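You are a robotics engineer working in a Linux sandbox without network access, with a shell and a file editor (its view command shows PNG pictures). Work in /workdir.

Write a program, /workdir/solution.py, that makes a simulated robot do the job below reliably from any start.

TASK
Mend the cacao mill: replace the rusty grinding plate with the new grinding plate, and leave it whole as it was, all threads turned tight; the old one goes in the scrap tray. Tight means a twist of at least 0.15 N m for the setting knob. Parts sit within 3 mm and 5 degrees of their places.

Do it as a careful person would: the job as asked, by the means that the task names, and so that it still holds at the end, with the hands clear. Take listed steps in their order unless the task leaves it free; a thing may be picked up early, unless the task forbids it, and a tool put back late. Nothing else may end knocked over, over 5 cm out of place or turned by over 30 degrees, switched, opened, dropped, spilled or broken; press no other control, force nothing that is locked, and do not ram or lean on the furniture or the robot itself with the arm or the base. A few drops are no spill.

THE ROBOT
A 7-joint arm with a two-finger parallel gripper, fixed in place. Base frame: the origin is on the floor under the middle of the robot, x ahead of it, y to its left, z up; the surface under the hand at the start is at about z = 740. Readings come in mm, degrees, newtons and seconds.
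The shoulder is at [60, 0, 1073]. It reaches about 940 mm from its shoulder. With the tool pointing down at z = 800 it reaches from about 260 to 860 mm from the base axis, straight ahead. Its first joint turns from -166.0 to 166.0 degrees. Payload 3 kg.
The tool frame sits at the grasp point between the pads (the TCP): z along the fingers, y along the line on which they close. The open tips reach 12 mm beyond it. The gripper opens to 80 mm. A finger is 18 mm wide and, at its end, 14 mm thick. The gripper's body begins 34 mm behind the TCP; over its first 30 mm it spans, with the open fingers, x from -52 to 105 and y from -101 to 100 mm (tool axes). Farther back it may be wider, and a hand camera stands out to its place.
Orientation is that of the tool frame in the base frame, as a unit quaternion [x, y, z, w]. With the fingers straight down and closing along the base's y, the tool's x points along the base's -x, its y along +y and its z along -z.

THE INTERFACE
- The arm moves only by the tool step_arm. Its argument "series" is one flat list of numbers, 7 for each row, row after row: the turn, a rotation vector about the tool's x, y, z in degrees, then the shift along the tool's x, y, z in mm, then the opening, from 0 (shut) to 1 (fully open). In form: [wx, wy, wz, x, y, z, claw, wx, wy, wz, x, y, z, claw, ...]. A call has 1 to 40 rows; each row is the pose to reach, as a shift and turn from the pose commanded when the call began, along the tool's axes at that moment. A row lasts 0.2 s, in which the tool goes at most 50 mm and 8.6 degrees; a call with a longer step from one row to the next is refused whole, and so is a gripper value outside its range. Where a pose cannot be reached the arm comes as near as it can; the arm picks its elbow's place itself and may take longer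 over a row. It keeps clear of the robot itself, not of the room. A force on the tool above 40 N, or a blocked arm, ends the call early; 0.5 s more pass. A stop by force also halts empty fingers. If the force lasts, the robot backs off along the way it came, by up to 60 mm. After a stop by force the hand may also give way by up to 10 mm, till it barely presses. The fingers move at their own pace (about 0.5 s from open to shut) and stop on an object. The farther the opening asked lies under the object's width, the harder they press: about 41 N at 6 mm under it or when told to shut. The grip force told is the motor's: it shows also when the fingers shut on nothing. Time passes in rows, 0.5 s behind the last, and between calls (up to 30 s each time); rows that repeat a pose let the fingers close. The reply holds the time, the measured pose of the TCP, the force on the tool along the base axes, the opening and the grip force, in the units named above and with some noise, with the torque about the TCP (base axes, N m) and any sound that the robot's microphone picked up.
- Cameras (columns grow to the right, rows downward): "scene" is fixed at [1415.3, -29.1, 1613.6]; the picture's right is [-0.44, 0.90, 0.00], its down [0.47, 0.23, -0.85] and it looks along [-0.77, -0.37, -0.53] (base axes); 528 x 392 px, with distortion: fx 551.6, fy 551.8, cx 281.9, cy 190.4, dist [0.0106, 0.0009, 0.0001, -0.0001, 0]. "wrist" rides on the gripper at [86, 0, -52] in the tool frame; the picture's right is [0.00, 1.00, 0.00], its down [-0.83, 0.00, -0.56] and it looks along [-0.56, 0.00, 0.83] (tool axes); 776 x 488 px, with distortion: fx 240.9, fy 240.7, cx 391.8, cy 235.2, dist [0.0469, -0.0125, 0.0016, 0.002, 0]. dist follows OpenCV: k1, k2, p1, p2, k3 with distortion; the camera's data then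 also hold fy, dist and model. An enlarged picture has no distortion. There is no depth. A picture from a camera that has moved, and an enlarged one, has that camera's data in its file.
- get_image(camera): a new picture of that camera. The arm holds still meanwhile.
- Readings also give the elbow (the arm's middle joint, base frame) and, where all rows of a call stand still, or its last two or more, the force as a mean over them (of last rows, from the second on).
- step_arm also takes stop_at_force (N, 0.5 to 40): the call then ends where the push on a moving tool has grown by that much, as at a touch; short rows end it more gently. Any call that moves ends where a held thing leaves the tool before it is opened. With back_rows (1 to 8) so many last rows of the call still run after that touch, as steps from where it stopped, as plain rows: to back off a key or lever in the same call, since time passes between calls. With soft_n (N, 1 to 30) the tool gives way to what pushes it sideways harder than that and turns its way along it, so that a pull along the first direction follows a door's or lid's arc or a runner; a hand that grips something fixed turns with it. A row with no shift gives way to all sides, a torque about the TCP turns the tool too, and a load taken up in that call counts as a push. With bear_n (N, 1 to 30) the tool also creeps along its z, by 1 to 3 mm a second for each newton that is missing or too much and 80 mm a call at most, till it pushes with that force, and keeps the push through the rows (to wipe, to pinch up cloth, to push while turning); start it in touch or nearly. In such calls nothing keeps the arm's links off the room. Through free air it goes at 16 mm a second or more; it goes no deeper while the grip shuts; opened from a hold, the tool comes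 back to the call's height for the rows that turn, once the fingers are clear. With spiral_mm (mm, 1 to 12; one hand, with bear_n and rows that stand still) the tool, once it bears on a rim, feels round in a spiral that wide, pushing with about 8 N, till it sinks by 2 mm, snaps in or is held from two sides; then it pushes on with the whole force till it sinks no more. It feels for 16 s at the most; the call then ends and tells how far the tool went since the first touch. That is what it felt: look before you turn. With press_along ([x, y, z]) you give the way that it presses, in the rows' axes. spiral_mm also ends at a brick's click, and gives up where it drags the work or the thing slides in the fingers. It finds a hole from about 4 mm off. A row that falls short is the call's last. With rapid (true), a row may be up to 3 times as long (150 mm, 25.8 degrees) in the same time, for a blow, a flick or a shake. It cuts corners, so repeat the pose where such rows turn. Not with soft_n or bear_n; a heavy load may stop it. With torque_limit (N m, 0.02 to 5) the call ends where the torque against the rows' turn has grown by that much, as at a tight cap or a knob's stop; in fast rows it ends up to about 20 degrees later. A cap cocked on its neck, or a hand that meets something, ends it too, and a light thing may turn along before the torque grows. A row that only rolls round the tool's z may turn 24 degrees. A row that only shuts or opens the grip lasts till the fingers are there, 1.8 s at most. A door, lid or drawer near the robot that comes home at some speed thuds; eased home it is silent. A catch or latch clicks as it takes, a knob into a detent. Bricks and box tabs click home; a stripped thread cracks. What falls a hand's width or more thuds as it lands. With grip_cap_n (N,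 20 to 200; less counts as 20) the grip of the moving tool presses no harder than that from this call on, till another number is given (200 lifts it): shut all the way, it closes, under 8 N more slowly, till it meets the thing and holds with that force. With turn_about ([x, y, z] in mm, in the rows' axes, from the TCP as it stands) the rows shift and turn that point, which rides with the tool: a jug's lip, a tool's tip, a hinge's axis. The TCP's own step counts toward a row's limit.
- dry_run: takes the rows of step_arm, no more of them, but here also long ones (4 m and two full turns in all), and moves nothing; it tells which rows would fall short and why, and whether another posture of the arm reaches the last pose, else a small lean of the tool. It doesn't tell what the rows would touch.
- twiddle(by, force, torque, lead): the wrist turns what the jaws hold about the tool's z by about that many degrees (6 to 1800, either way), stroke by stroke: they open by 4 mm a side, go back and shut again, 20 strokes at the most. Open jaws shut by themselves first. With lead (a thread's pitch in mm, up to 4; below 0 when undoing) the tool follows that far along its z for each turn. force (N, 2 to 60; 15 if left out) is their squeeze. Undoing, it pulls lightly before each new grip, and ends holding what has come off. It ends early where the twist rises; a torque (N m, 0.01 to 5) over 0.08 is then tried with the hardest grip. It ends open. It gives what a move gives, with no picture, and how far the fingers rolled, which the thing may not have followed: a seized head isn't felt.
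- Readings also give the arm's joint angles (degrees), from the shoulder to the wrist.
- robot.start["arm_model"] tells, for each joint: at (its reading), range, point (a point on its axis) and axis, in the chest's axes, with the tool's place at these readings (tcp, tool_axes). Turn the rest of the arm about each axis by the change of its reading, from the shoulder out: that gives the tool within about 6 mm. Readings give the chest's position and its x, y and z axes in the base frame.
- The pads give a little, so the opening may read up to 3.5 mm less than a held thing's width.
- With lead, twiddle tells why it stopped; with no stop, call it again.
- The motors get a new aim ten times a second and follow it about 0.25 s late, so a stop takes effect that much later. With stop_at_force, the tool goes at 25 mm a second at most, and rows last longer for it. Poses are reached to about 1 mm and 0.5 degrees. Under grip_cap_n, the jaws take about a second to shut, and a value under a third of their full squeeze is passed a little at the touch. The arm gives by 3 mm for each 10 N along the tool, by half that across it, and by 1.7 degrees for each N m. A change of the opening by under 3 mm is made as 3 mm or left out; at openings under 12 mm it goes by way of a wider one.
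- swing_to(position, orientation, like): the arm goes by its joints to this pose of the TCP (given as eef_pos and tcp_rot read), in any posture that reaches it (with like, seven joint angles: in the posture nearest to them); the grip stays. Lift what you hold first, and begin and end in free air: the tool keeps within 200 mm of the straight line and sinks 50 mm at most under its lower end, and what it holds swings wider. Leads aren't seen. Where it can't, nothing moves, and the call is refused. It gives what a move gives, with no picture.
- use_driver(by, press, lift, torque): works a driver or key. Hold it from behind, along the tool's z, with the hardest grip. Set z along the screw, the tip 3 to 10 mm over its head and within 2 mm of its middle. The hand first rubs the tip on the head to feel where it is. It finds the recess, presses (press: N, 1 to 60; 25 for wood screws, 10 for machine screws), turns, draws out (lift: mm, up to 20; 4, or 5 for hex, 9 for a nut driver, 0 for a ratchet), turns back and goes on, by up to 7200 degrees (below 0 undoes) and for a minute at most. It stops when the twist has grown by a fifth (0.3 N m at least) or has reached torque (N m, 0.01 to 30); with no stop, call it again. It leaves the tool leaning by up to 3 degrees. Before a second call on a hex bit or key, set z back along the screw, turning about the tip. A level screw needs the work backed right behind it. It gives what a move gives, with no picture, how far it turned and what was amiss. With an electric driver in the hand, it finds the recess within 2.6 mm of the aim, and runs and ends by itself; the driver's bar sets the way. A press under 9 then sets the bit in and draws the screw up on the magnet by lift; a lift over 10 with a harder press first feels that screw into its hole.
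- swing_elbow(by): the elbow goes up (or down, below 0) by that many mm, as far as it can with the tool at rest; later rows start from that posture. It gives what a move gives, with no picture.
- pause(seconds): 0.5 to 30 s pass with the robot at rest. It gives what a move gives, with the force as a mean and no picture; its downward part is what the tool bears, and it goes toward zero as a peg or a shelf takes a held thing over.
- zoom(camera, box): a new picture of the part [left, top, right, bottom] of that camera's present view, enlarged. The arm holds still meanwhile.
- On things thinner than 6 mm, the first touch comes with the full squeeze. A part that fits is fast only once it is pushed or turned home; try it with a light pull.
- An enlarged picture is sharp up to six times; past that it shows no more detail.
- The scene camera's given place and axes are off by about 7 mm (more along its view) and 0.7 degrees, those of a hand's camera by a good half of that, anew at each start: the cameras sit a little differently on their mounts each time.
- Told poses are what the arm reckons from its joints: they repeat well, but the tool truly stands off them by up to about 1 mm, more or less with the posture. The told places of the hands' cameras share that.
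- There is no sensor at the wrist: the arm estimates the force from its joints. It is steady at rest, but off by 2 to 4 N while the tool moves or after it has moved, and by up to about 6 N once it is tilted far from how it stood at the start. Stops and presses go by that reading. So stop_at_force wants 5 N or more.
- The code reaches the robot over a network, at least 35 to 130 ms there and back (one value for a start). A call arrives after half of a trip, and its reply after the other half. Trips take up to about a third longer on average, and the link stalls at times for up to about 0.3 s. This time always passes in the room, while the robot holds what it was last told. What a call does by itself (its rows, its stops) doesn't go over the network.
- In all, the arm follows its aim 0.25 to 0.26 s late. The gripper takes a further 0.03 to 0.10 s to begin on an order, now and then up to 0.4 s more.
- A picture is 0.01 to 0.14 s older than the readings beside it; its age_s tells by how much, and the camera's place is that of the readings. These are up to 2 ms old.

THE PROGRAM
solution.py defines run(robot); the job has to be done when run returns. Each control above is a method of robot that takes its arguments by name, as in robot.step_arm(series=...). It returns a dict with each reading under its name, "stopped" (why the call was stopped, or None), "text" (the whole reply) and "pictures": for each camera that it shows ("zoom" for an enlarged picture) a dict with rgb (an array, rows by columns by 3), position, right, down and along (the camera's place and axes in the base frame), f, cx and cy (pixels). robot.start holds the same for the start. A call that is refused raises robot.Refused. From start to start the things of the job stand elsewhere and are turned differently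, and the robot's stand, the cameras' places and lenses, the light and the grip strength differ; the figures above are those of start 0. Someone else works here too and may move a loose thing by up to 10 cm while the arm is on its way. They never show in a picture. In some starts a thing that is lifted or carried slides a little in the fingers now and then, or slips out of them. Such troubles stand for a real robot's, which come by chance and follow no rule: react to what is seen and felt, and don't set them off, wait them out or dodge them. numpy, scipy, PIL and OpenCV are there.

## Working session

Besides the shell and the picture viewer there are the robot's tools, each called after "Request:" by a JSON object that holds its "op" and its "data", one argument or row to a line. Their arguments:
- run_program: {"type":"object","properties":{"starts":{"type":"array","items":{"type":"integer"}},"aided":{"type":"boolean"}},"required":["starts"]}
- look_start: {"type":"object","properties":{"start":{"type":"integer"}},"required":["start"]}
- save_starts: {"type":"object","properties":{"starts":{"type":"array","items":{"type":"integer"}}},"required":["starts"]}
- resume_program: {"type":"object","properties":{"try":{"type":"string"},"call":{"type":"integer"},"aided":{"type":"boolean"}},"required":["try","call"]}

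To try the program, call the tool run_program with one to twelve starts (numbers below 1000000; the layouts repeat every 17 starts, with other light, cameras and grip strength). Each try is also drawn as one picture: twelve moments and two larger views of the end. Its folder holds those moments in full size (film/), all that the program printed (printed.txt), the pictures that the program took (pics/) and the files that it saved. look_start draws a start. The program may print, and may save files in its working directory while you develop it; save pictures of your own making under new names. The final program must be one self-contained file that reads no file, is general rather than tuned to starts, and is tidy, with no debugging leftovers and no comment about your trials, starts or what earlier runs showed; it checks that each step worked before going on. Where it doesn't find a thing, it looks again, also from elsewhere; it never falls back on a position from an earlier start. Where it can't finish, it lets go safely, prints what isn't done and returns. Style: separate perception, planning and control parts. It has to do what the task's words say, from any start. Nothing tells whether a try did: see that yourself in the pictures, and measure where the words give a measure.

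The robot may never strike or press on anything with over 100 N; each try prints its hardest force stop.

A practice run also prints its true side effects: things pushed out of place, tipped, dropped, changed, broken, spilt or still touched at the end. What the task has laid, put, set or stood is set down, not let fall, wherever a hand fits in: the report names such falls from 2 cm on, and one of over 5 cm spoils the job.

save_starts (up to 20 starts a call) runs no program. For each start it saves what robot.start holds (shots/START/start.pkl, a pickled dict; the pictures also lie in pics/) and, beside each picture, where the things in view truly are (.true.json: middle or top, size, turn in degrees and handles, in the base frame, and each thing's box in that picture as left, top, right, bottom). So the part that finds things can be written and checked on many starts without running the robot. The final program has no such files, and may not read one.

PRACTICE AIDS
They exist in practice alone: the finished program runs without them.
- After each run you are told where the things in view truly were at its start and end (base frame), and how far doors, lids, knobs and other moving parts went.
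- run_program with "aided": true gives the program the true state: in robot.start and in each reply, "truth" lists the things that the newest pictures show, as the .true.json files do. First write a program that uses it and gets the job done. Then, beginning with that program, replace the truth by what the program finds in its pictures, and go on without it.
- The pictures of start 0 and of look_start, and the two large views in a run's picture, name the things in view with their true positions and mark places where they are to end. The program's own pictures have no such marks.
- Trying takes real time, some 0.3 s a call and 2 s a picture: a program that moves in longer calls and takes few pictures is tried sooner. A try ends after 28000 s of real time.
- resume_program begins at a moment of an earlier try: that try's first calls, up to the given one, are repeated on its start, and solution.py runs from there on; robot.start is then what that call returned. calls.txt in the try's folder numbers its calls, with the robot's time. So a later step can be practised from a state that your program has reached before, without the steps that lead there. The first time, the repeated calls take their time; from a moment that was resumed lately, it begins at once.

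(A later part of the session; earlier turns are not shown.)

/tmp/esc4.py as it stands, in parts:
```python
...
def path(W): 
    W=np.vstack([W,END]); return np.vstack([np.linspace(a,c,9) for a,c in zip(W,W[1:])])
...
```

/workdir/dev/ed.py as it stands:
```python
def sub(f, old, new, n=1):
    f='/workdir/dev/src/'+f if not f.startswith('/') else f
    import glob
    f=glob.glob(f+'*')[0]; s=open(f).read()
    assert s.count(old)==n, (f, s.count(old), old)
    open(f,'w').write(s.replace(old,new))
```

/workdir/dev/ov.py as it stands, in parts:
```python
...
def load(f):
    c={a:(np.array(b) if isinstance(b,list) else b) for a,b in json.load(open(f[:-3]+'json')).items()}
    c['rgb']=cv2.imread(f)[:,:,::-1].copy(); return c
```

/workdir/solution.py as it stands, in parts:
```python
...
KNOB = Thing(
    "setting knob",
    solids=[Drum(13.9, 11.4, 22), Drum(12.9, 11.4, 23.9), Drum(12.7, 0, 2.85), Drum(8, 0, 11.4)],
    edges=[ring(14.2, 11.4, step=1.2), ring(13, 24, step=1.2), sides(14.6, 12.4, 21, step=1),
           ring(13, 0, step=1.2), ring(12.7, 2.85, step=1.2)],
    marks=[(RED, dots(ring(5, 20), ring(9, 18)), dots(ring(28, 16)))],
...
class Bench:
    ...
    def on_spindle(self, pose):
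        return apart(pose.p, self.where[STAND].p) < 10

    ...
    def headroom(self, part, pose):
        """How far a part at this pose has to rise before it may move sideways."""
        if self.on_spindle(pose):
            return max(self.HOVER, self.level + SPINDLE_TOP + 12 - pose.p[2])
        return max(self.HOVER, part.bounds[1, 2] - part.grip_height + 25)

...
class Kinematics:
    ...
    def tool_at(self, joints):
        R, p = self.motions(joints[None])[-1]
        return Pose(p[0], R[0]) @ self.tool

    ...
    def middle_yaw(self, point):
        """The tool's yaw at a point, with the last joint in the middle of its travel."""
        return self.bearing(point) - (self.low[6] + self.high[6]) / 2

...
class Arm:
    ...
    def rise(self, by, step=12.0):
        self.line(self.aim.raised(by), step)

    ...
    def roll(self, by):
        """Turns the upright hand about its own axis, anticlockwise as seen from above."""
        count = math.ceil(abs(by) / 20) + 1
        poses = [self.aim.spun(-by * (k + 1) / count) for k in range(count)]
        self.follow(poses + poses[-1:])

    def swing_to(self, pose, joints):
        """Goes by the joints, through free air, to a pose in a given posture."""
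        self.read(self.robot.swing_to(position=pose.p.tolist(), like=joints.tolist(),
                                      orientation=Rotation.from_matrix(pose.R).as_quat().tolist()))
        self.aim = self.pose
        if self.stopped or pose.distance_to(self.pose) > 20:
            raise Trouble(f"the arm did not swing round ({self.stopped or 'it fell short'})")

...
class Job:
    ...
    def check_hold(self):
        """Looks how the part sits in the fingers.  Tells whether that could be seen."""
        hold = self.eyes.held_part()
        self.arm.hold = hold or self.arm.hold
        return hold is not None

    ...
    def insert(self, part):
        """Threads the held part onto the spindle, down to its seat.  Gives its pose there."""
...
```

```bash
cd /workdir; cat dev/src/40_control.py; cat dev/plansim.py; cat dev/build.sh
```

```text
# =================================================================================================
# Control
# =================================================================================================

class Arm:
    """Moves the tool and works the fingers, and keeps the newest readings."""

    TOUCH, BEARING = 5.0, 8.0       # forces

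    def __init__(self, robot):
        self.robot = robot
        self.held = self.hold = None    # the part in the fingers, and its pose in the tool frame
        self.read(robot.start)
        self.aim, self.aim_opening = self.pose, FULL_OPENING    # what is commanded

    def read(self, reply):
        self.pose = Pose.of_tool(reply)
        self.joints = np.array(reply["joint angles"], float)
        self.force = np.array(reply.get("mean force") or reply["ft_force"], float)
        self.opening = reply["opening"]
        self.stopped = reply["stopped"]
        if self.held and self.opening < 0.6 * self.held.width:
            part, self.held, self.aim = self.held, None, self.pose
            raise Slipped(part, self.pose @ self.hold)

    def follow(self, poses, **options):
        """Runs through the poses, one for a row.  Tells whether the last one was reached."""
        while poses:
            rows = self.rows(poses[:40])
            self.read(self.robot.step_arm(series=np.ravel(rows).tolist(), **options))
            self.aim, poses = poses[len(rows) - 1], poses[len(rows):]
            if self.stopped or self.aim.distance_to(self.pose) > 8:
                self.aim = self.pose
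                return False
            # Rows count from the commanded pose, which is not told: in free air, the measured
            # one keeps the reckoning of it from drifting.
            if np.linalg.norm(self.force) < 7 and not options:
                self.aim = self.aim.toward(self.pose, 0.3)
        return True

    def rows(self, poses):
        """The rows for as many of the poses as one call can take."""
        back, claw, rows = self.aim.inverse(), np.clip(self.aim_opening / FULL_OPENING, 0, 1), []
        for pose in poses:
            change = back @ pose
            twist = Rotation.from_matrix(change.R).as_rotvec(degrees=True)
            if rows and np.linalg.norm(twist) > 120:
                break
            rows.append([*twist, *change.p, claw])
        return rows

    def line(self, goal, step=12.0, **options):
        """A straight move, `step` mm for a row."""
        count = math.ceil(max(1, self.aim.distance_to(goal) / step, self.aim.angle_to(goal) / 5))
        poses = [self.aim.toward(goal, (k + 1) / count) for k in range(count)]
        return self.follow(poses + [goal], **options)

    def rise(self, by, step=12.0):
        self.line(self.aim.raised(by), step)

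    def settle(self, goal):
        """Trims the aim till the measured pose is at the goal."""
        for _ in range(5):
            self.line(goal)
            if goal.distance_to(self.pose) < 0.45 and goal.angle_to(self.pose) < 0.3:
                break

    def feel(self, goal, step=2.0):
        """Moves toward the goal till something is in the way.  Tells whether it got there."""
        for _ in range(8):
            before = self.pose
            if self.line(goal, step, stop_at_force=self.TOUCH):
                return True
            if before.distance_to(self.pose) < 1.0:     # else the force reading may have wandered
                break
        return False

    def height_over(self, pose):
        return self.pose.p[2] - pose.p[2]

    def spiral(self, width):
        """Presses straight down and feels round for a hole."""
        down = (self.aim.R.T @ -UP).tolist()
        self.follow([self.aim] * 10, bear_n=self.BEARING, spiral_mm=width, press_along=down)
        self.aim = self.pose

    def roll(self, by):
        """Turns the upright hand about its own axis, anticlockwise as seen from above."""
        count = math.ceil(abs(by) / 20) + 1
        poses = [self.aim.spun(-by * (k + 1) / count) for k in range(count)]
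        self.follow(poses + poses[-1:])

    def swing_to(self, pose, joints):
        """Goes by the joints, through free air, to a pose in a given posture."""
        self.read(self.robot.swing_to(position=pose.p.tolist(), like=joints.tolist(),
                                      orientation=Rotation.from_matrix(pose.R).as_quat().tolist()))
        self.aim = self.pose
        if self.stopped or pose.distance_to(self.pose) > 20:
            raise Trouble(f"the arm did not swing round ({self.stopped or 'it fell short'})")

    def raise_elbow(self):
        with contextlib.suppress(self.robot.Refused):
            self.read(self.robot.swing_elbow(by=60))

    def jaws(self, opening):
        """Sets the fingers that wide, which lets go of what they held."""
        self.held, self.aim_opening = None, opening
        self.follow([self.aim] * 4)

    def shut(self):
        self.jaws(0.0)

    def twiddle(self, **options):
        """Turns what is between the fingers, stroke by stroke.  Tells why it ended early."""
        reply = self.robot.twiddle(**options)
        self.read(reply)
        self.aim = self.pose
        self.aim_opening = 0.0 if reply["finger_force"] > 5 else self.opening
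        return self.stopped or ""


"""for each layout: where the parts are parked, and what the later grips cost"""
import sys; sys.path.insert(0,'/workdir/dev')
from tr import *
import pv, os
from multiprocessing import Pool
BY[LEAFLET.name]=LEAFLET
np.set_printoptions(suppress=True,precision=0,linewidth=200)
CACHE='/workdir/dev/layouts.pkl'
def gather():
    D={}
    for d in sorted(glob.glob('/workdir/runs/0[4-8]*'),reverse=True):
        lay=int(d.split('start')[1])%17
        if lay in D or not os.path.exists(d+'/rec.pkl'): continue
        if 'Done: find' not in open(d+'/printed.txt').read(): continue
        L=pickle.load(open(d+'/log.pkl','rb')); es=[e for e in L if e['held'] and e['held'][0]==KNOB.name]
        if not es or len(es[0]['board'])!=4: continue
        st,_=pickle.load(open(d+'/rec.pkl','rb')); st.pop('pictures'); e=dict(es[0]); e.pop('pic'); D[lay]=(d,st,e)
    pickle.dump(D,open(CACHE,'wb'))
if not os.path.exists(CACHE): gather()
D=pickle.load(open(CACHE,'rb'))
def unwound(K,now):
    off=wrap(now.hand_angles[0]-K.middle_yaw(now.p)); return Pose.hand(now.p,K.middle_yaw(now.p)+np.clip(off,-90,90))
def one(lay):
    d,st,e=D[lay]; K=Kinematics(st); b=ebench(e); pl=Planner(K,b); S=b.where[STAND]
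    b.crank_turn=wrap(b.where[CRANK].yaw-S.yaw)
    n=b.board[np.argmax(b.board[:,:2]@(S.p-b.where[LEAFLET].p)[:2])]
    loc=lambda p: '(%4d,%3d)'%(np.cross(np.r_[n[:2],0],p-S.p)[2],-(p[:2]@n[:2]+n[2]))
    out='%2d r%d P%s T%s'%(lay,apart(S.p,K.shoulder),loc(b.where[NEW_PLATE].p),loc(b.where[TRAY].p))
    now=Pose(e['p'],e['R']); hold=Pose(*e['held'][1:])
    now=unwound(K,now)
    def cost(part,at,hand): return pl.handling(part,[at],[hand])[0]
    try:
        for part in (KNOB,CRANK,RUNNER):
            if part is not KNOB:
                at=b.where[part]; g=pl.grip(part,now); hold=g.inverse()@at; b.take(part); now=g.raised(b.headroom(part,at))
            p=pl.parking(part,now,hold); b.note(part,p); now=p@hold.inverse()
            out+=' | %s %s r%d c%.1f'%(part.name[-4:],loc(p.p),apart(p.p,K.shoulder),cost(part,p,now))
        at=b.where[OLD_PLATE]; g=pl.grip(OLD_PLATE,now); out+=' || old %.1f'%cost(OLD_PLATE,at,g); hold=g.inverse()@at; b.take(OLD_PLATE)
        out+=' tray %.1f'%pl.tray_places(hold)[1].min(); p=pl.tray_place(g,hold) or Pose(b.where[TRAY].p); b.note(OLD_PLATE,p); now=p@hold.inverse()
        for part in (NEW_PLATE,RUNNER,CRANK,KNOB):
            at=b.where[part]; g=pl.grip(part,now,b.seats(part)); k=0
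            while g is None and k<3:
                g=pl.any_grip(part,at); hold=g.inverse()@at; b.take(part); at=pl.parking(part,g,hold); b.note(part,at); k+=1; out+=' RELAY'
                g=pl.grip(part,now,b.seats(part),k)
            c=cost(part,at,g); hold=g.inverse()@at; b.take(part); s=pl.seat(part,g,hold); now=s@hold.inverse()
            out+=' %s %.1f/%.1f'%(part.name[-4:],c,cost(part,s,now)); b.note(part,s)
    except Exception as t: out+=' !!! %r'%t
    return out
if __name__=='__main__':
    for o in Pool(2).imap(one,[int(a) for a in sys.argv[1:]] or sorted(D)): print(o,flush=True)
cd /workdir; cat dev/src/*.py > solution.py; [ "$1" = dev ] && cat dev/hook.py >> solution.py; python -c "import solution" ; rm -f trace.txt; wc -l solution.py
```

```bash
cd /workdir; cat dev/src/00_head.py | sed -n 1,150p; python - <<'E'
import pickle,glob
D=pickle.load(open('/workdir/dev/layouts.pkl','rb'))
st=D[0][1]; print(st['arm_model']['range'])
E
```

```text
"""Mend the cacao mill: swap the rusty grinding plate for the new one.

The mill is a stack on a fixed spindle: plate, runner (which carries the hopper), crank and
setting knob.  The upper parts are taken off and parked on the work board, the plates are
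exchanged with the hand leaning so that the spindle passes between the gripper and its camera,
and the stack is rebuilt.  Each part is looked at before it is gripped, in the fingers, and after
it is let go.  After a setback the step is taken up again from what is then seen.

The file holds, in this order: geometry, the shapes of the things, perception, planning, control
and the job.  Lengths are in mm, angles in degrees, forces in N and twists in N m.
"""
import contextlib
import functools
import itertools
import math
from dataclasses import dataclass, replace

import cv2
import numpy as np
from scipy.spatial import ConvexHull
from scipy.spatial.transform import Rotation


class Trouble(Exception):
    """A step could not be done."""


class NoWay(Trouble):
    """No motion that is in reach and clear was found."""


class Slipped(Trouble):
    """The held part has left the fingers."""

    def __init__(self, part, pose):
        super().__init__(f"the {part.name} slipped out of the fingers")
        self.part, self.pose = part, pose


# =================================================================================================
# Geometry
# =================================================================================================

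UP = np.array([0.0, 0.0, 1.0])


def turn(axes, degrees):
    return Rotation.from_euler(axes, degrees, degrees=True).as_matrix()


def wrap(angle, period=360.0):
    """The angle nearest to zero that differs from this one by whole periods."""
    return (angle + period / 2) % period - period / 2


def heading(yaw):
    return np.array([math.cos(math.radians(yaw)), math.sin(math.radians(yaw)), 0.0])


def azimuth(vector):
    return math.degrees(math.atan2(vector[1], vector[0]))


def tipped(toward, degrees):
    """The turn that tips an upright thing toward a heading."""
    return Rotation.from_rotvec(degrees * heading(toward + 90), degrees=True).as_matrix()


def unit(vectors):
    return vectors / np.maximum(np.linalg.norm(vectors, axis=-1, keepdims=True), 1e-9)


def apart(a, b):
    """Level distance between two points."""
    return float(np.hypot(a[0] - b[0], a[1] - b[1]))


def grid(centre, radius, step):
    """Points on a level disc."""
    ticks = np.arange(-radius, radius + 1, step)
    points = np.array([(x, y, 0) for x in ticks for y in ticks], float)
    return centre + points[np.hypot(points[:, 0], points[:, 1]) <= radius]


class Pose:
    """A rigid frame: origin p, axes in the columns of R.  `@` applies it to poses or points."""

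    def __init__(self, p=(0, 0, 0), R=None):
        self.p = np.array(p, float)
        self.R = np.eye(3) if R is None else np.array(R, float)

    @classmethod
    def level(cls, p, yaw):
        return cls(p, turn("z", yaw))

    @classmethod
    def hand(cls, p, yaw, lean=0.0, roll=0.0):
        """A tool pose, fingers down.  The camera faces `yaw`; a negative lean raises it."""
        return cls(p, turn("ZYX", [yaw, -lean, roll]) @ turn("y", 180))

    @classmethod
    def of_tool(cls, readings):
        return cls(readings["eef_pos"], Rotation.from_quat(readings["tcp_rot"]).as_matrix())

    def __matmul__(self, other):
        if isinstance(other, Pose):
            return Pose(self.p + self.R @ other.p, self.R @ other.R)
        return np.asarray(other, float) @ self.R.T + self.p

    def inverse(self):
        return Pose(-self.R.T @ self.p, self.R.T)

    def shifted(self, by):
        return Pose(self.p + by, self.R)

    def raised(self, by):
        return Pose(self.p + by * UP, self.R)

    def nudged(self, change):
        """Shifted by (x, y, z) and turned by a rotation vector, both in its own axes."""
        return self @ Pose(change[:3], Rotation.from_rotvec(change[3:], degrees=True).as_matrix())

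    def spun(self, by):
        """Turned about its own z."""
        return self.nudged((0, 0, 0, 0, 0, by))

    def toward(self, other, share):
        """The pose that lies a share of the way to another."""
        twist = Rotation.from_matrix(self.R.T @ other.R).as_rotvec()
        return Pose(self.p + share * (other.p - self.p),
                    self.R @ Rotation.from_rotvec(share * twist).as_matrix())

    def distance_to(self, other):
        return float(np.linalg.norm(other.p - self.p))

    def angle_to(self, other):
        return math.degrees(Rotation.from_matrix(self.R.T @ other.R).magnitude())

    def is_near(self, other, distance, angle):
        """Whether another pose is within a level distance and an angle of this one."""
        return apart(self.p, other.p) < distance and self.angle_to(other) < angle

    @property
    def yaw(self):
        return azimuth(self.R[:, 0])

    @property
    def tilt(self):
        return math.degrees(math.acos(np.clip(self.R[2, 2], -1, 1)))

[[-164.0, 164.0], [-99.0, 99.0], [-164.0, 164.0], [6.0, 174.0], [-164.0, 164.0], [-33.0, 179.0], [-209.0, 119.0]]
```

```bash
cd /workdir; cat dev/src/10_things.py
```

```text
# =================================================================================================
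# The things of the job.  Each has its origin under its axis, and z up as it sits on the mill.
# =================================================================================================

CAMERA_AT = np.array([86.0, 0.0, -52.0])    # in the tool frame
FINGER_LENGTH = 34.0    # from the gripper's body to the grasp point
FULL_OPENING = 80.0
TRAY_OPENING = 66.0     # frees a plate, yet fits between the tray's walls
TABLE_Z, BOARD_THICKNESS, TRAY_FLOOR, STAND_DECK = 740.0, 12.0, 4.0, 11.0
SPINDLE_TOP, KNOB_THREAD, THREAD_PITCH = 156.0, 7.5, 1.25
UPRIGHT = 8.0       # the most that a part may tilt and still count as standing
ANY_YAW = tuple(range(0, 360, 15))

# Hues: the logarithms of red and of blue over green.  DARK has that of lightness before them.
WOOD, GREEN, YELLOW, GREY = (0.17, -0.3), (-0.45, -0.25), (0.1, -0.9), (0.0, 0.03)
RED, RUST, COPPER, BRASS = (0.9, 0.05), (0.5, -0.2), (0.65, -0.5), (0.25, -0.7)
DARK = (2.7, 0.2, 0.0)


@dataclass(eq=False)
class Thing:
    """The shape and the looks of a thing, and how it is handled."""

    name: str
    solids: list
    edges: list                 # its outline in pictures
    marks: list                 # (hue, points that have it, points that don't)
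    symmetry: float = 90.0      # the turn about z that leaves it the same; 0 for any
    seat: float = 0.0           # height of its origin on the mill, over the board
    grip_height: float = 0.0
    width: float = 0.0          # between the fingers
    grip_yaws: tuple = ()
    leans: tuple = (0,)         # of the hand that takes it; the first is the best
    handles: tuple = ()         # other places at which it can be taken, from any side
    balls: tuple = ()           # (x, y, z, radius) of balls that cover it
    footprint: tuple = ()       # (x, y, radius) of discs that cover what it stands on
    tumbles: tuple = ((), ())   # the pitches and the rolls at which it may lie after a fall
    blobs: tuple = ()           # (hue, radius) of the patches that it shows however it lies

    def outline(self, eye):
        """Points and tangents of the edges; round bars show theirs where the sight grazes them."""
        rows = np.vstack(self.edges)
        rows = np.vstack([rows, rows[rows[:, 6] > 0] * [1, 1, 1, 1, 1, 1, -1]])
        points, tangents, radii = rows[:, :3], rows[:, 3:6], rows[:, 6:]
        aside = np.cross(tangents, eye - points)
        sine = np.clip(radii / (np.linalg.norm(aside, axis=1, keepdims=True) + 1e-6), -1, 1)
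        toward = np.cross(unit(aside), tangents)
        return points + radii * (unit(aside) * np.sqrt(1 - sine ** 2) + toward * sine), tangents

    def placed(self, pose):
        return [solid.placed(pose) for solid in self.solids]

    def bottom(self, pose):
        """The height of its lowest point."""
        return (pose @ self.corners)[:, 2].min()

    def corners(self):
        return np.vstack([solid.corners() for solid in self.solids])

    @property
    def bounds(self):
        """The lowest and the highest corner of a box round it."""
        return np.array([self.corners.min(axis=0), self.corners.max(axis=0)])

    @property
    def middle(self):
        return self.bounds.mean(axis=0)

    @property
    def opening(self):
        """How wide the fingers come at it."""
        return min(FULL_OPENING, self.width + 24)


def plate(name, hue, height):
    return Thing(
        name,
        solids=[Drum(27.9, 0, height - 0.1)],
        edges=[ring(27.9, 0), ring(27.9, height), sides(27.9, 1, 14), square(9.45, height, step=1)],
        marks=[(hue, dots(ring(18, height), ring(24, height)), dots(ring(42, 6)))],
        seat=46, grip_height=17, width=55.4, grip_yaws=ANY_YAW, leans=(-42,),
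        balls=((17, 0, 8, 13), (-17, 0, 8, 13), (0, 17, 8, 13), (0, -17, 8, 13)),
        footprint=((0, 0, 28),), tumbles=(range(0, 76, 15), (0,)), blobs=((hue, 26),))


def leaflet_frame(half, low, high):
    """The edges of a rectangle on the leaflet's leaning face."""
    corners = [(-half, 0, low), (half, 0, low), (half, 0, high), (-half, 0, high)]
    return loop(LEAFLET_FACE @ corners, step=6)


LEAFLET_FACE = Pose(R=turn("x", 28))
LEAFLET = Thing(
    "leaflet",
    solids=[Box((-209, -12, 1), (209, -0.5, 299), LEAFLET_FACE),
            Box((-209, -200, 0), (209, -70, 130))],
    edges=[leaflet_frame(210, 0, 300)],
    marks=[(GREY, dots(leaflet_frame(200, 10, 290), leaflet_frame(185, 20, 150), count=80),
            dots(leaflet_frame(228, -18, 318), count=40))],
    symmetry=360)

TRAY = Thing(
    "scrap tray",
    solids=[Box((57.2, -58, 0), (59.8, 58, 19.8), Pose(R=turn("z", side)))
            for side in range(0, 360, 90)],
    edges=[square(60, 20, step=3), square(57, 20, step=3), square(59, 0, step=3)],
    marks=[(YELLOW, dots(square(52, 8), square(30, 4), count=48), dots(square(76, 8), count=32))])

STAND = Thing(
    "mill's stand",
    solids=[Box((-70.4, -70.4, 4.2), (70.4, 70.4, 7.1), rounding=4.2),
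            Drum(63.5, 0, 24.9, bore=60.3), Drum(24, 0, 46), Drum(3.8, 0, 155.3)],
    edges=[square(70.4, 4.2, 4.2, step=4), square(70.4, 7.1, 4.2, step=4),
           ring(63.5, 24.9, step=4), ring(60.3, 24.9, step=4),
           sides(4, 66, 140, step=3), ring(3, SPINDLE_TOP, step=1)],
    marks=[(GREEN, dots(square(66, 10), ring(50, 11), count=48), dots(square(90, 3), count=32))])

KNOB = Thing(
    "setting knob",
    solids=[Drum(13.9, 11.4, 22), Drum(12.9, 11.4, 23.9), Drum(12.7, 0, 2.85), Drum(8, 0, 11.4)],
    edges=[ring(14.2, 11.4, step=1.2), ring(13, 24, step=1.2), sides(14.6, 12.4, 21, step=1),
           ring(13, 0, step=1.2), ring(12.7, 2.85, step=1.2)],
    marks=[(RED, dots(ring(5, 20), ring(9, 18)), dots(ring(28, 16)))],
    symmetry=0, seat=141, grip_height=21, width=28.3, grip_yaws=ANY_YAW,
    balls=((0, 0, 12, 17),), footprint=((0, 0, 15),),
    tumbles=(range(0, 181, 15), (0,)), blobs=((RED, 13), (BRASS, 13)))

CRANK = Thing(
    "crank",
    solids=[Box((-14.55, -14.55, 0.4), (14.55, 14.55, 14.8), rounding=0.4),
            Box((15, -7.9, 0), (87, 7.9, 5.1)), Drum(11.4, 8, 45, pose=Pose((82.1, 0, 0)))],
    edges=[square(14.55, 0.4, 0.4), square(14.55, 14.8, 0.4), square(8.66, 15.2),
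           uprights(14.55, 1, 15, 0.4), sides(11.5, 16, 38, x=82.1),
           *(line((16, y, z), (84, y, z), step=2.5) for y in (-7.9, 7.9) for z in (0, 5.1))],
    marks=[(GREY, dots(square(12, 14), *(line((18, y, 5), (64, y, 5)) for y in (-3, 3)), count=32),
            dots(line((-20, -27, 5), (64, -20, 5)), line((-20, 27, 5), (64, 20, 5))))],
    symmetry=360, seat=125, grip_height=14, width=29.4, grip_yaws=(0, 180),
    handles=((82.1, 0, 30),),
    balls=((0, 0, 12, 20), (30, 0, 5, 10), (55, 0, 5, 10), (81, 0, 10, 15), (81, 0, 35, 15)),
    footprint=((0, 0, 21), (42, 0, 14), (81, 0, 14)),
    tumbles=((-25, -8, 8, 25), range(-135, 136, 15)), blobs=((GREY, 14),))

# The runner is carried by its square end, with the hopper riding loose on its collar.
RUNNER = Thing(
    "runner",
    solids=[Drum(27.9, 0, 15.2), Drum(21, 16, 42), Drum(26, 36, 48, bore=20),
            Drum(29.2, 47, 55.8, bore=26.75), Drum(12, 0, 61.3),
            Box((-7, -7, 60), (7, 7, 73.8), rounding=1)],
    edges=[ring(27.9, 0), ring(27.9, 15.2), sides(27.9, 0, 15.2), ring(12.05, 61.3),
           square(7, 73.8, 1, step=1), ring(5, 74.8, step=1.2), uprights(7, 64, 74, 1)],
    marks=[(DARK, dots(ring(23, 56), ring(16, 56)), dots(ring(42, 56)))],
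    seat=62, grip_height=76, width=15.7, grip_yaws=(0, 90, 180, 270), leans=(0, 10, -10, 18, -18),
    balls=tuple((x, y, z, 16) for x, y in ((16, 0), (-16, 0), (0, 16), (0, -16)) for z in (14, 42)),
    footprint=((0, 0, 30),), tumbles=(range(0, 41, 10), (0,)), blobs=((COPPER, 22),))

HOPPER = Thing(
    "hopper",
    solids=RUNNER.solids, edges=[ring(29.5, 55.85), ring(26.75, 55.85)], marks=RUNNER.marks,
    symmetry=0, grip_height=54, width=59, grip_yaws=ANY_YAW)
COCKED = [Pose(3 * heading(yaw) + 3 * UP, tipped(yaw, 9.5)) for yaw in range(0, 360, 45)]

TOPPLED = Thing(
    "toppled hopper",
    solids=[Drum(22.6, 16, 44), Drum(25.5, 34, 44), Drum(29.2, 43, 55.8), Drum(22, 0, 12),
            Drum(10, 0, 66)],
    edges=[*HOPPER.edges, ring(23, 16), sides(23, 17, 26, step=1), sides(29.5, 44, 56, step=1),
           *(sides(23 + 0.38 * (z - 26), z - 1, z + 1) for z in range(27, 44, 2))],
    marks=[], symmetry=0, tumbles=(range(50, 131, 10), (0,)))

OLD_PLATE = plate("rusty plate", RUST, 15.4)
NEW_PLATE = plate("new plate", GREY, 14.85)
PLATES = (OLD_PLATE, NEW_PLATE)


class Bench:
    """Where the things are believed to be."""

    HOVER = 45.0

    def __init__(self):
        self.where = {}
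        self.level = TABLE_Z + BOARD_THICKNESS      # the top of the work board
        self.board = None           # rows of (outward direction, offset) for the board's edges
        self.crank_turn = 0.0       # how the crank is to stand against the stand
        self.fallen = set()         # the parts that may be lying anyhow

    def note(self, thing, pose):
        """Takes a new sighting in; the stand carries its parts along."""
        if thing is STAND and STAND in self.where:
            motion = pose @ self.where[STAND].inverse()
            self.where.update({part: motion @ self.where[part] for part in self.mill})
        self.where[thing] = pose
        if self.on_spindle(pose):
            self.fallen.discard(thing)

    def take(self, part):
        """Notes that a part has gone into the fingers."""
        del self.where[part]
        self.fallen.discard(part)

    @property
    def mill(self):
        """The stand and the parts that are on it."""
        return [thing for thing, pose in self.where.items() if self.on_spindle(pose)]

    @property
    def table(self):
        return Box((-2e3, -2e3, 0), (2e3, 2e3, self.level))

    def obstacles(self, ignore=()):
        return [solid for thing, pose in self.where.items() if thing not in ignore
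                for solid in thing.placed(pose)]

    def margins(self, points):
        """How far inside each of the board's edges the points lie."""
        return -(points[..., :2] @ self.board[:, :2].T + self.board[:, 2])

    def on_spindle(self, pose):
        return apart(pose.p, self.where[STAND].p) < 10

    def covers(self, thing, point, half):
        """Whether a point lies over a square about a thing's axis."""
        return thing in self.where and np.abs(self.where[thing].inverse() @ point)[:2].max() < half

    def floor(self, point):
        """The height of the top that lies under a point."""
        if self.covers(TRAY, point, 45):
            return self.level + TRAY_FLOOR
        if self.covers(STAND, point, 72):
            return self.level + STAND_DECK
        return self.level - BOARD_THICKNESS if self.margins(point).min() < 0 else self.level

    def seats(self, part):
        """The poses in which a part sits right on the mill."""
        stand = self.where[STAND]
        yaw = stand.yaw + self.crank_turn
        if part is CRANK and RUNNER in self.where:
            yaw += wrap(self.where[RUNNER].yaw - yaw, 90)
        yaws = [yaw] if part in (CRANK, RUNNER) else stand.yaw + np.arange(0, 360, 90)
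        return [Pose.level(stand.p + part.seat * UP, yaw) for yaw in yaws]

    def is_seated(self, part):
        pose = self.where.get(part)
        if pose is None or pose.tilt >= UPRIGHT or not self.on_spindle(pose):
            return False
        return any(abs(pose.p[2] - seat.p[2]) < 2.5
                   and (not part.symmetry or abs(wrap(pose.yaw - seat.yaw)) < 4)
                   for seat in self.seats(part))

    def lies_in_tray(self, part):
        pose = self.where.get(part)
        return pose is not None and pose.tilt < UPRIGHT and self.covers(TRAY, pose.p, 45)

    def is_toppled(self, part):
        """Whether it is the runner, lying on its side.  Its pose is then that of its hopper."""
        return part is RUNNER and self.where[part].tilt > 45

    def headroom(self, part, pose):
        """How far a part at this pose has to rise before it may move sideways."""
        if self.on_spindle(pose):
            return max(self.HOVER, self.level + SPINDLE_TOP + 12 - pose.p[2])
        return max(self.HOVER, part.bounds[1, 2] - part.grip_height + 25)

    def rests(self, thing, guess):
        """The poses in which a thing that shows about at `guess` can be standing."""
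        def level(z):
            return Pose.level((*guess.p[:2], z), guess.yaw)

        if thing is STAND:
            return [guess]
        if self.on_spindle(guess):
            return [level(self.level + thing.seat + rise) for rise in (0, 7, 14, 21)]
        if thing is not TRAY and self.floor(guess.p) > self.level:
            return [level(self.floor(guess.p))]

        # On the board, beside it, or leaning on its edge.
        margins, radius = self.margins(guess.p), thing.bounds[1, 1]
        inside, outward = margins.min(), self.board[margins.argmin()]
        table, poses = self.level - BOARD_THICKNESS, []
        if inside > -10:
            poses.append(level(self.level))
        if inside < 10 - radius:
            poses.append(level(table))
        if -radius - 10 < inside < 10 and radius > 20:
            sine = BOARD_THICKNESS / (radius + np.clip(-inside, 0, radius))
            tilt = tipped(azimuth(outward), math.degrees(math.asin(sine)))
            poses.append(Pose(level(table + radius * sine).p, tilt @ guess.R))
        return poses

    def tumbles(self, thing, point):
        """The poses in which a fallen thing can lie or lean, with its middle over a point."""
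        floor, poses = self.floor(point), []
        for angles in itertools.product(range(0, 360, 10), *thing.tumbles):
            R = turn("ZYX", angles)
            pose = Pose(point - R @ thing.middle, R)
            poses.append(pose.raised(floor - thing.bottom(pose)))
        return poses
```

```bash
cd /workdir; python - <<'E'
import sys; sys.path.insert(0,'/workdir/dev')
from ed import sub
sub('50','''            self.arm.swing_to(self.kinematics.tool_at(joints), joints)
        off = self.hand_yaw - self.kinematics.middle_yaw(self.arm.pose.p)
        if abs(off) > 145:
            self.arm.roll(math.copysign(135, off) - off)
''','''            self.arm.swing_to(self.kinematics.tool_at(joints), joints)
        self.unwind(135)

    def unwind(self, most):
        """Rolls the hand back till its last joint is about that far off its middle, at the most."""
        off = self.hand_yaw - self.kinematics.middle_yaw(self.arm.pose.p)
        if abs(off) > most + 10:
            self.arm.roll(math.copysign(most, off) - off)
''')
sub('50','''            arm.rise(max(clear - lowest, 0), step=8)
        except''','''            arm.rise(max(clear - lowest, 0), step=8)
            if near_mill and not arm.held and arm.pose.tilt > 177:     # with the fingers down
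                self.unwind(90)
        except''')
sub('50','''        arm.rise(bench.headroom(part, at), step=7)
        self.check_hold()
''','''        arm.rise(bench.headroom(part, at), step=7)
        if part is KNOB and bench.on_spindle(at):
            self.unwind(90)
        self.check_hold()
''')
E
sh dev/build.sh; awk 'length>100' solution.py; md5sum solution.py; cp -r dev/src dev/src_087; cat dev/src/20_perception.py | sed -n 380,563p
```

```text
2288 solution.py
09bb262c9762f455a37b7fc42ef2406d  solution.py
def fit_mount(views, mill, others):
    """The hand camera's true mount, the stand's pose and their support, from views all round."""
    rows, shifts = [], []
    for view in views:
        pose, support = refit(view, STAND, mill, (14, 14, 14, 0, 0, 3), others, reach=20)
        rows.append(support ** 2 * np.c_[-view.camera.R, np.eye(3)[:, :2]])
        shifts.append(support ** 2 * (pose.p - mill.p))
    rough = np.linalg.lstsq(np.vstack(rows), np.concatenate(shifts), rcond=None)[0]
    mill = mill.shifted([*rough[3:], 0])

    def stand(x):
        return mill.nudged([*x[6:9], 0, 0, x[9]])

    def sighting(view):
        return view, STAND, others, lambda x: view.camera.nudged(x[:6]).inverse() @ stand(x)

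    fit = Fit([sighting(view) for view in views], spread=[5, 5, 5, 0.6, 0.6, 0.6, 10, 10, 1, 3],
              first=[*rough[:3]] + [0] * 7)
    return Pose().nudged(fit.unknowns[:6]), stand(fit.unknowns), fit.support


def hand_solids(tool, opening):
    """The fingers and the gripper's body, as far as they block the hand camera's sight."""
    solids = [Box((-30, -101, -100), (22, 101, -33), tool)]
    for side in (-1, 1):
        finger = tool @ Pose((0, side * opening / 2, 0), np.diag([1, side, 1]))
        solids += [Box((-10, -1, -12), (11, 16, 13), finger),
                   Box((-12, 5, -22), (12, 28, 0), finger),
                   Box((-12, 14, -40), (14, 45, -15), finger)]
    return solids


class Eyes:
    """Takes pictures and finds things in them."""

    FAIRLY_SURE, SURE, VERY_SURE = 0.35, 0.45, 0.55     # supports

    def __init__(self, robot, arm, bench):
        self.robot, self.arm, self.bench = robot, arm, bench
        self.lens = View(robot.start["pictures"]["wrist"])
        self.told = arm.pose.inverse() @ self.lens.camera   # the hand's camera in the tool frame
        self.mount, self.cast = Pose(), (0, 0)

    def view(self, picture, with_load=True):
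        arm = self.arm
        near = hand_solids(arm.pose, arm.opening)
        if arm.held and with_load:
            near += arm.held.placed(arm.pose @ arm.hold)
        return View(picture, self.mount, near, self.cast)

    def scene(self):
        return View(self.robot.get_image(camera="scene")["pictures"]["scene"])

    def wide(self):
        return self.view(self.robot.get_image(camera="wrist")["pictures"]["wrist"])

    def close(self, thing, pose, slack, any_turn=False):
        """An enlarged picture of the thing at the pose, with `slack` mm to spare round it."""
        low, high = thing.bounds + [[-slack], [slack]]
        if any_turn:
            low, high = np.r_[-high[0], -high[0], low[2]], np.r_[high[0], high[0], high[2]]
        corners = Box(low, high, pose).corners()
        camera, size = self.arm.pose @ self.told @ self.mount, self.lens.size
        pixels = np.clip(self.lens.pixels(camera.inverse() @ corners), 0, size)
        half = size / 2 * np.clip((np.ptp(pixels, axis=0) / size).max() * 0.9, 1 / 6, 0.98)
        middle = np.clip((pixels.min(axis=0) + pixels.max(axis=0)) / 2, half, size - half)
        box = [int(side) for side in (*(middle - half), *(middle + half))]
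        picture = self.robot.zoom(camera="wrist", box=box)["pictures"]["zoom"]
        return self.view(picture, with_load=thing is not self.arm.held)

    def measure(self, thing, guesses, slack, any_turn=False, least=SURE):
        """The thing's pose, if it is within about `slack` mm of one of the guesses; else None."""
        view = self.close(thing, guesses[0], slack, any_turn)
        others = self.bench.obstacles(ignore=(RUNNER if thing is HOPPER else thing,))
        findings = []
        for guess in guesses:
            rock = 5 if guess.tilt > UPRIGHT else 0
            rise = 4 if rock or len(guesses) > 1 else 1
            spread = (slack, slack, 0 if thing is STAND else rise,
                      rock, 4 if thing is CRANK else rock, 7 if thing.symmetry else 0)
            findings.append(refit(view, thing, guess, spread, others, reach=1.6 * slack))
        pose, support = best(findings)
        if any_turn and thing in (*PLATES, RUNNER, CRANK):
            threaded = guesses if len(guesses) > 1 and self.bench.on_spindle(guesses[0]) else []
            pose, support = best_turn(view, thing, [pose, *threaded], others)
        if thing in (TRAY, STAND):
            least = self.FAIRLY_SURE
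        return pose if support > least and looks_right(view, thing, pose) else None

    def measure_fallen(self, part, guess, any_way=False):
        """The pose of a fallen part that lies about as guessed, or any way round there; or None."""
        bench, view = self.bench, self.close(part, guess, 30 if any_way else 10, any_way)
        others = bench.obstacles(ignore=(part,))
        if any_way:
            pose, support = best(rummage(view, shape, bench.tumbles(shape, guess.p), others)
                                 for shape in ((RUNNER, TOPPLED) if part is RUNNER else (part,)))
        else:
            shape = TOPPLED if bench.is_toppled(part) else part
            pose, support = refit_loosely(view, shape, guess, others)
        least = self.VERY_SURE if any_way else self.SURE
        if support < least or not looks_right(view, part, pose):
            return None

        # The knob's outline tells its distance poorly, but it has to lie on something.
        sight = unit(pose.p - view.camera.p)
        slide = (bench.floor(pose @ part.middle) - part.bottom(pose)) / min(sight[2], -0.1)
        return pose.shifted(slide * sight) if part is KNOB and abs(slide) < 9 else pose

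    def note(self, thing, pose):
        """Notes the thing's pose, if one was found.  Tells whether it was."""
        if pose:
            self.bench.note(thing, pose)
        return pose is not None

    def confirm(self, thing, slack=6, any_turn=False):
        """Measures a thing where it is believed to be.  Tells whether it is there."""
        guess = self.bench.where[thing]
        if thing in self.bench.fallen:
            return self.note(thing, self.measure_fallen(thing, guess))
        return self.note(thing, self.measure(thing, [guess], slack, any_turn))

    def search(self, thing, near, radius):
        """Looks for a thing on the spindle and round `near`.  Tells whether it is found."""
        bench, view = self.bench, self.wide()
        shows_turn, fallen = thing in (STAND, TRAY, CRANK), thing in bench.fallen
        step = max(5, radius / 70, thing.bounds[1, 1] / 8)
        centres = grid(np.r_[near[:2], bench.level], radius, step)
        centres = centres[bench.margins(centres).min(axis=1) > -120]
        others = bench.obstacles(ignore=bench.mill if thing is STAND else (thing,))

        def likely(marks, yaws=(0,)):
            return [guess for guess, _ in spot(view, marks, centres, yaws, count=12)
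                    if not view.hides(guess.p[None] + 15 * UP, others)[0]]

        guesses = likely(thing.marks, range(0, int(thing.symmetry), 10) if shows_turn else (0,))[:4]
        before = bench.where.get(thing, Pose())
        if thing.seat and apart(before.p, bench.where[STAND].p) < 60:
            guesses.insert(0, Pose.level(bench.where[STAND].p, before.yaw))
        elif thing in (STAND, TRAY) and thing in bench.where:
            guesses.insert(0, before)
        for guess in guesses:
            turned = wrap(guess.yaw - before.yaw, thing.symmetry) if shows_turn else 0
            rests = bench.rests(thing, Pose.level(guess.p, before.yaw + turned))
            least = self.VERY_SURE if fallen and not bench.on_spindle(guess) else self.SURE
            pose = self.measure(thing, rests, 12, any_turn=True, least=least)
            if (pose and view.holds(view.project(pose @ thing.middle), 20)
                    and view.share_seen(pose @ dots(*thing.edges), others) > 0.25):
                return self.note(thing, pose)
        return fallen and any(self.note(thing, self.measure_fallen(thing, guess, any_way=True))
                              for patch in thing.blobs for guess in likely(blob(*patch))[:2])

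    def hopper(self, about):
        """The hopper's pose, straight or cocked on the runner's collar; or None."""
        return self.measure(HOPPER, [about] + [about @ cocked for cocked in COCKED], 4)

    def held_part(self):
        """How the held part sits in the fingers now, or None if that can't be made out."""
        part, hold = self.arm.held, self.arm.hold
        view = self.close(part, self.arm.pose @ hold, 8)
        back, others = (self.told @ self.mount).inverse(), self.bench.obstacles()

        def slid(x):
            return Pose().nudged((*x[:3], 0, x[3], 0)) @ hold.spun(x[4])

        def fitted(pitch):
            spread = (6, 1.5, 6, pitch, 3 if part in PLATES else 0)
            return Fit([(view, part, others, lambda x: back @ slid(x))], spread, reach=12)

        straight, pitched = fitted(0), fitted(14)
        fit = pitched if pitched.support > straight.support + 0.04 else straight
        centred = fit.unknowns * (1, 0, 1, 1, 1)    # the fingers keep it in their middle
        return slid(centred) if fit.support > self.SURE else None

    def is_bare(self, part, pose):
        """Whether the board is free where the held part is to stand, as far as that is in sight."""
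        bench, view = self.bench, self.wide()
        view.hand_mask = cv2.dilate(view.hand_mask, np.ones((15, 15)))  # the part may have slid
        points = np.vstack([grid(pose @ (x, y, 0), radius + 15, 5)
                            for x, y, radius in part.footprint])
        wood, shown = view.shows_wood(points[None], 0.15)
        shown &= ~view.hides(points, bench.obstacles()) & (bench.margins(points).min(axis=-1) > 6)
        return (shown & ~wood).sum() <= 4 + 0.1 * shown.sum()
```

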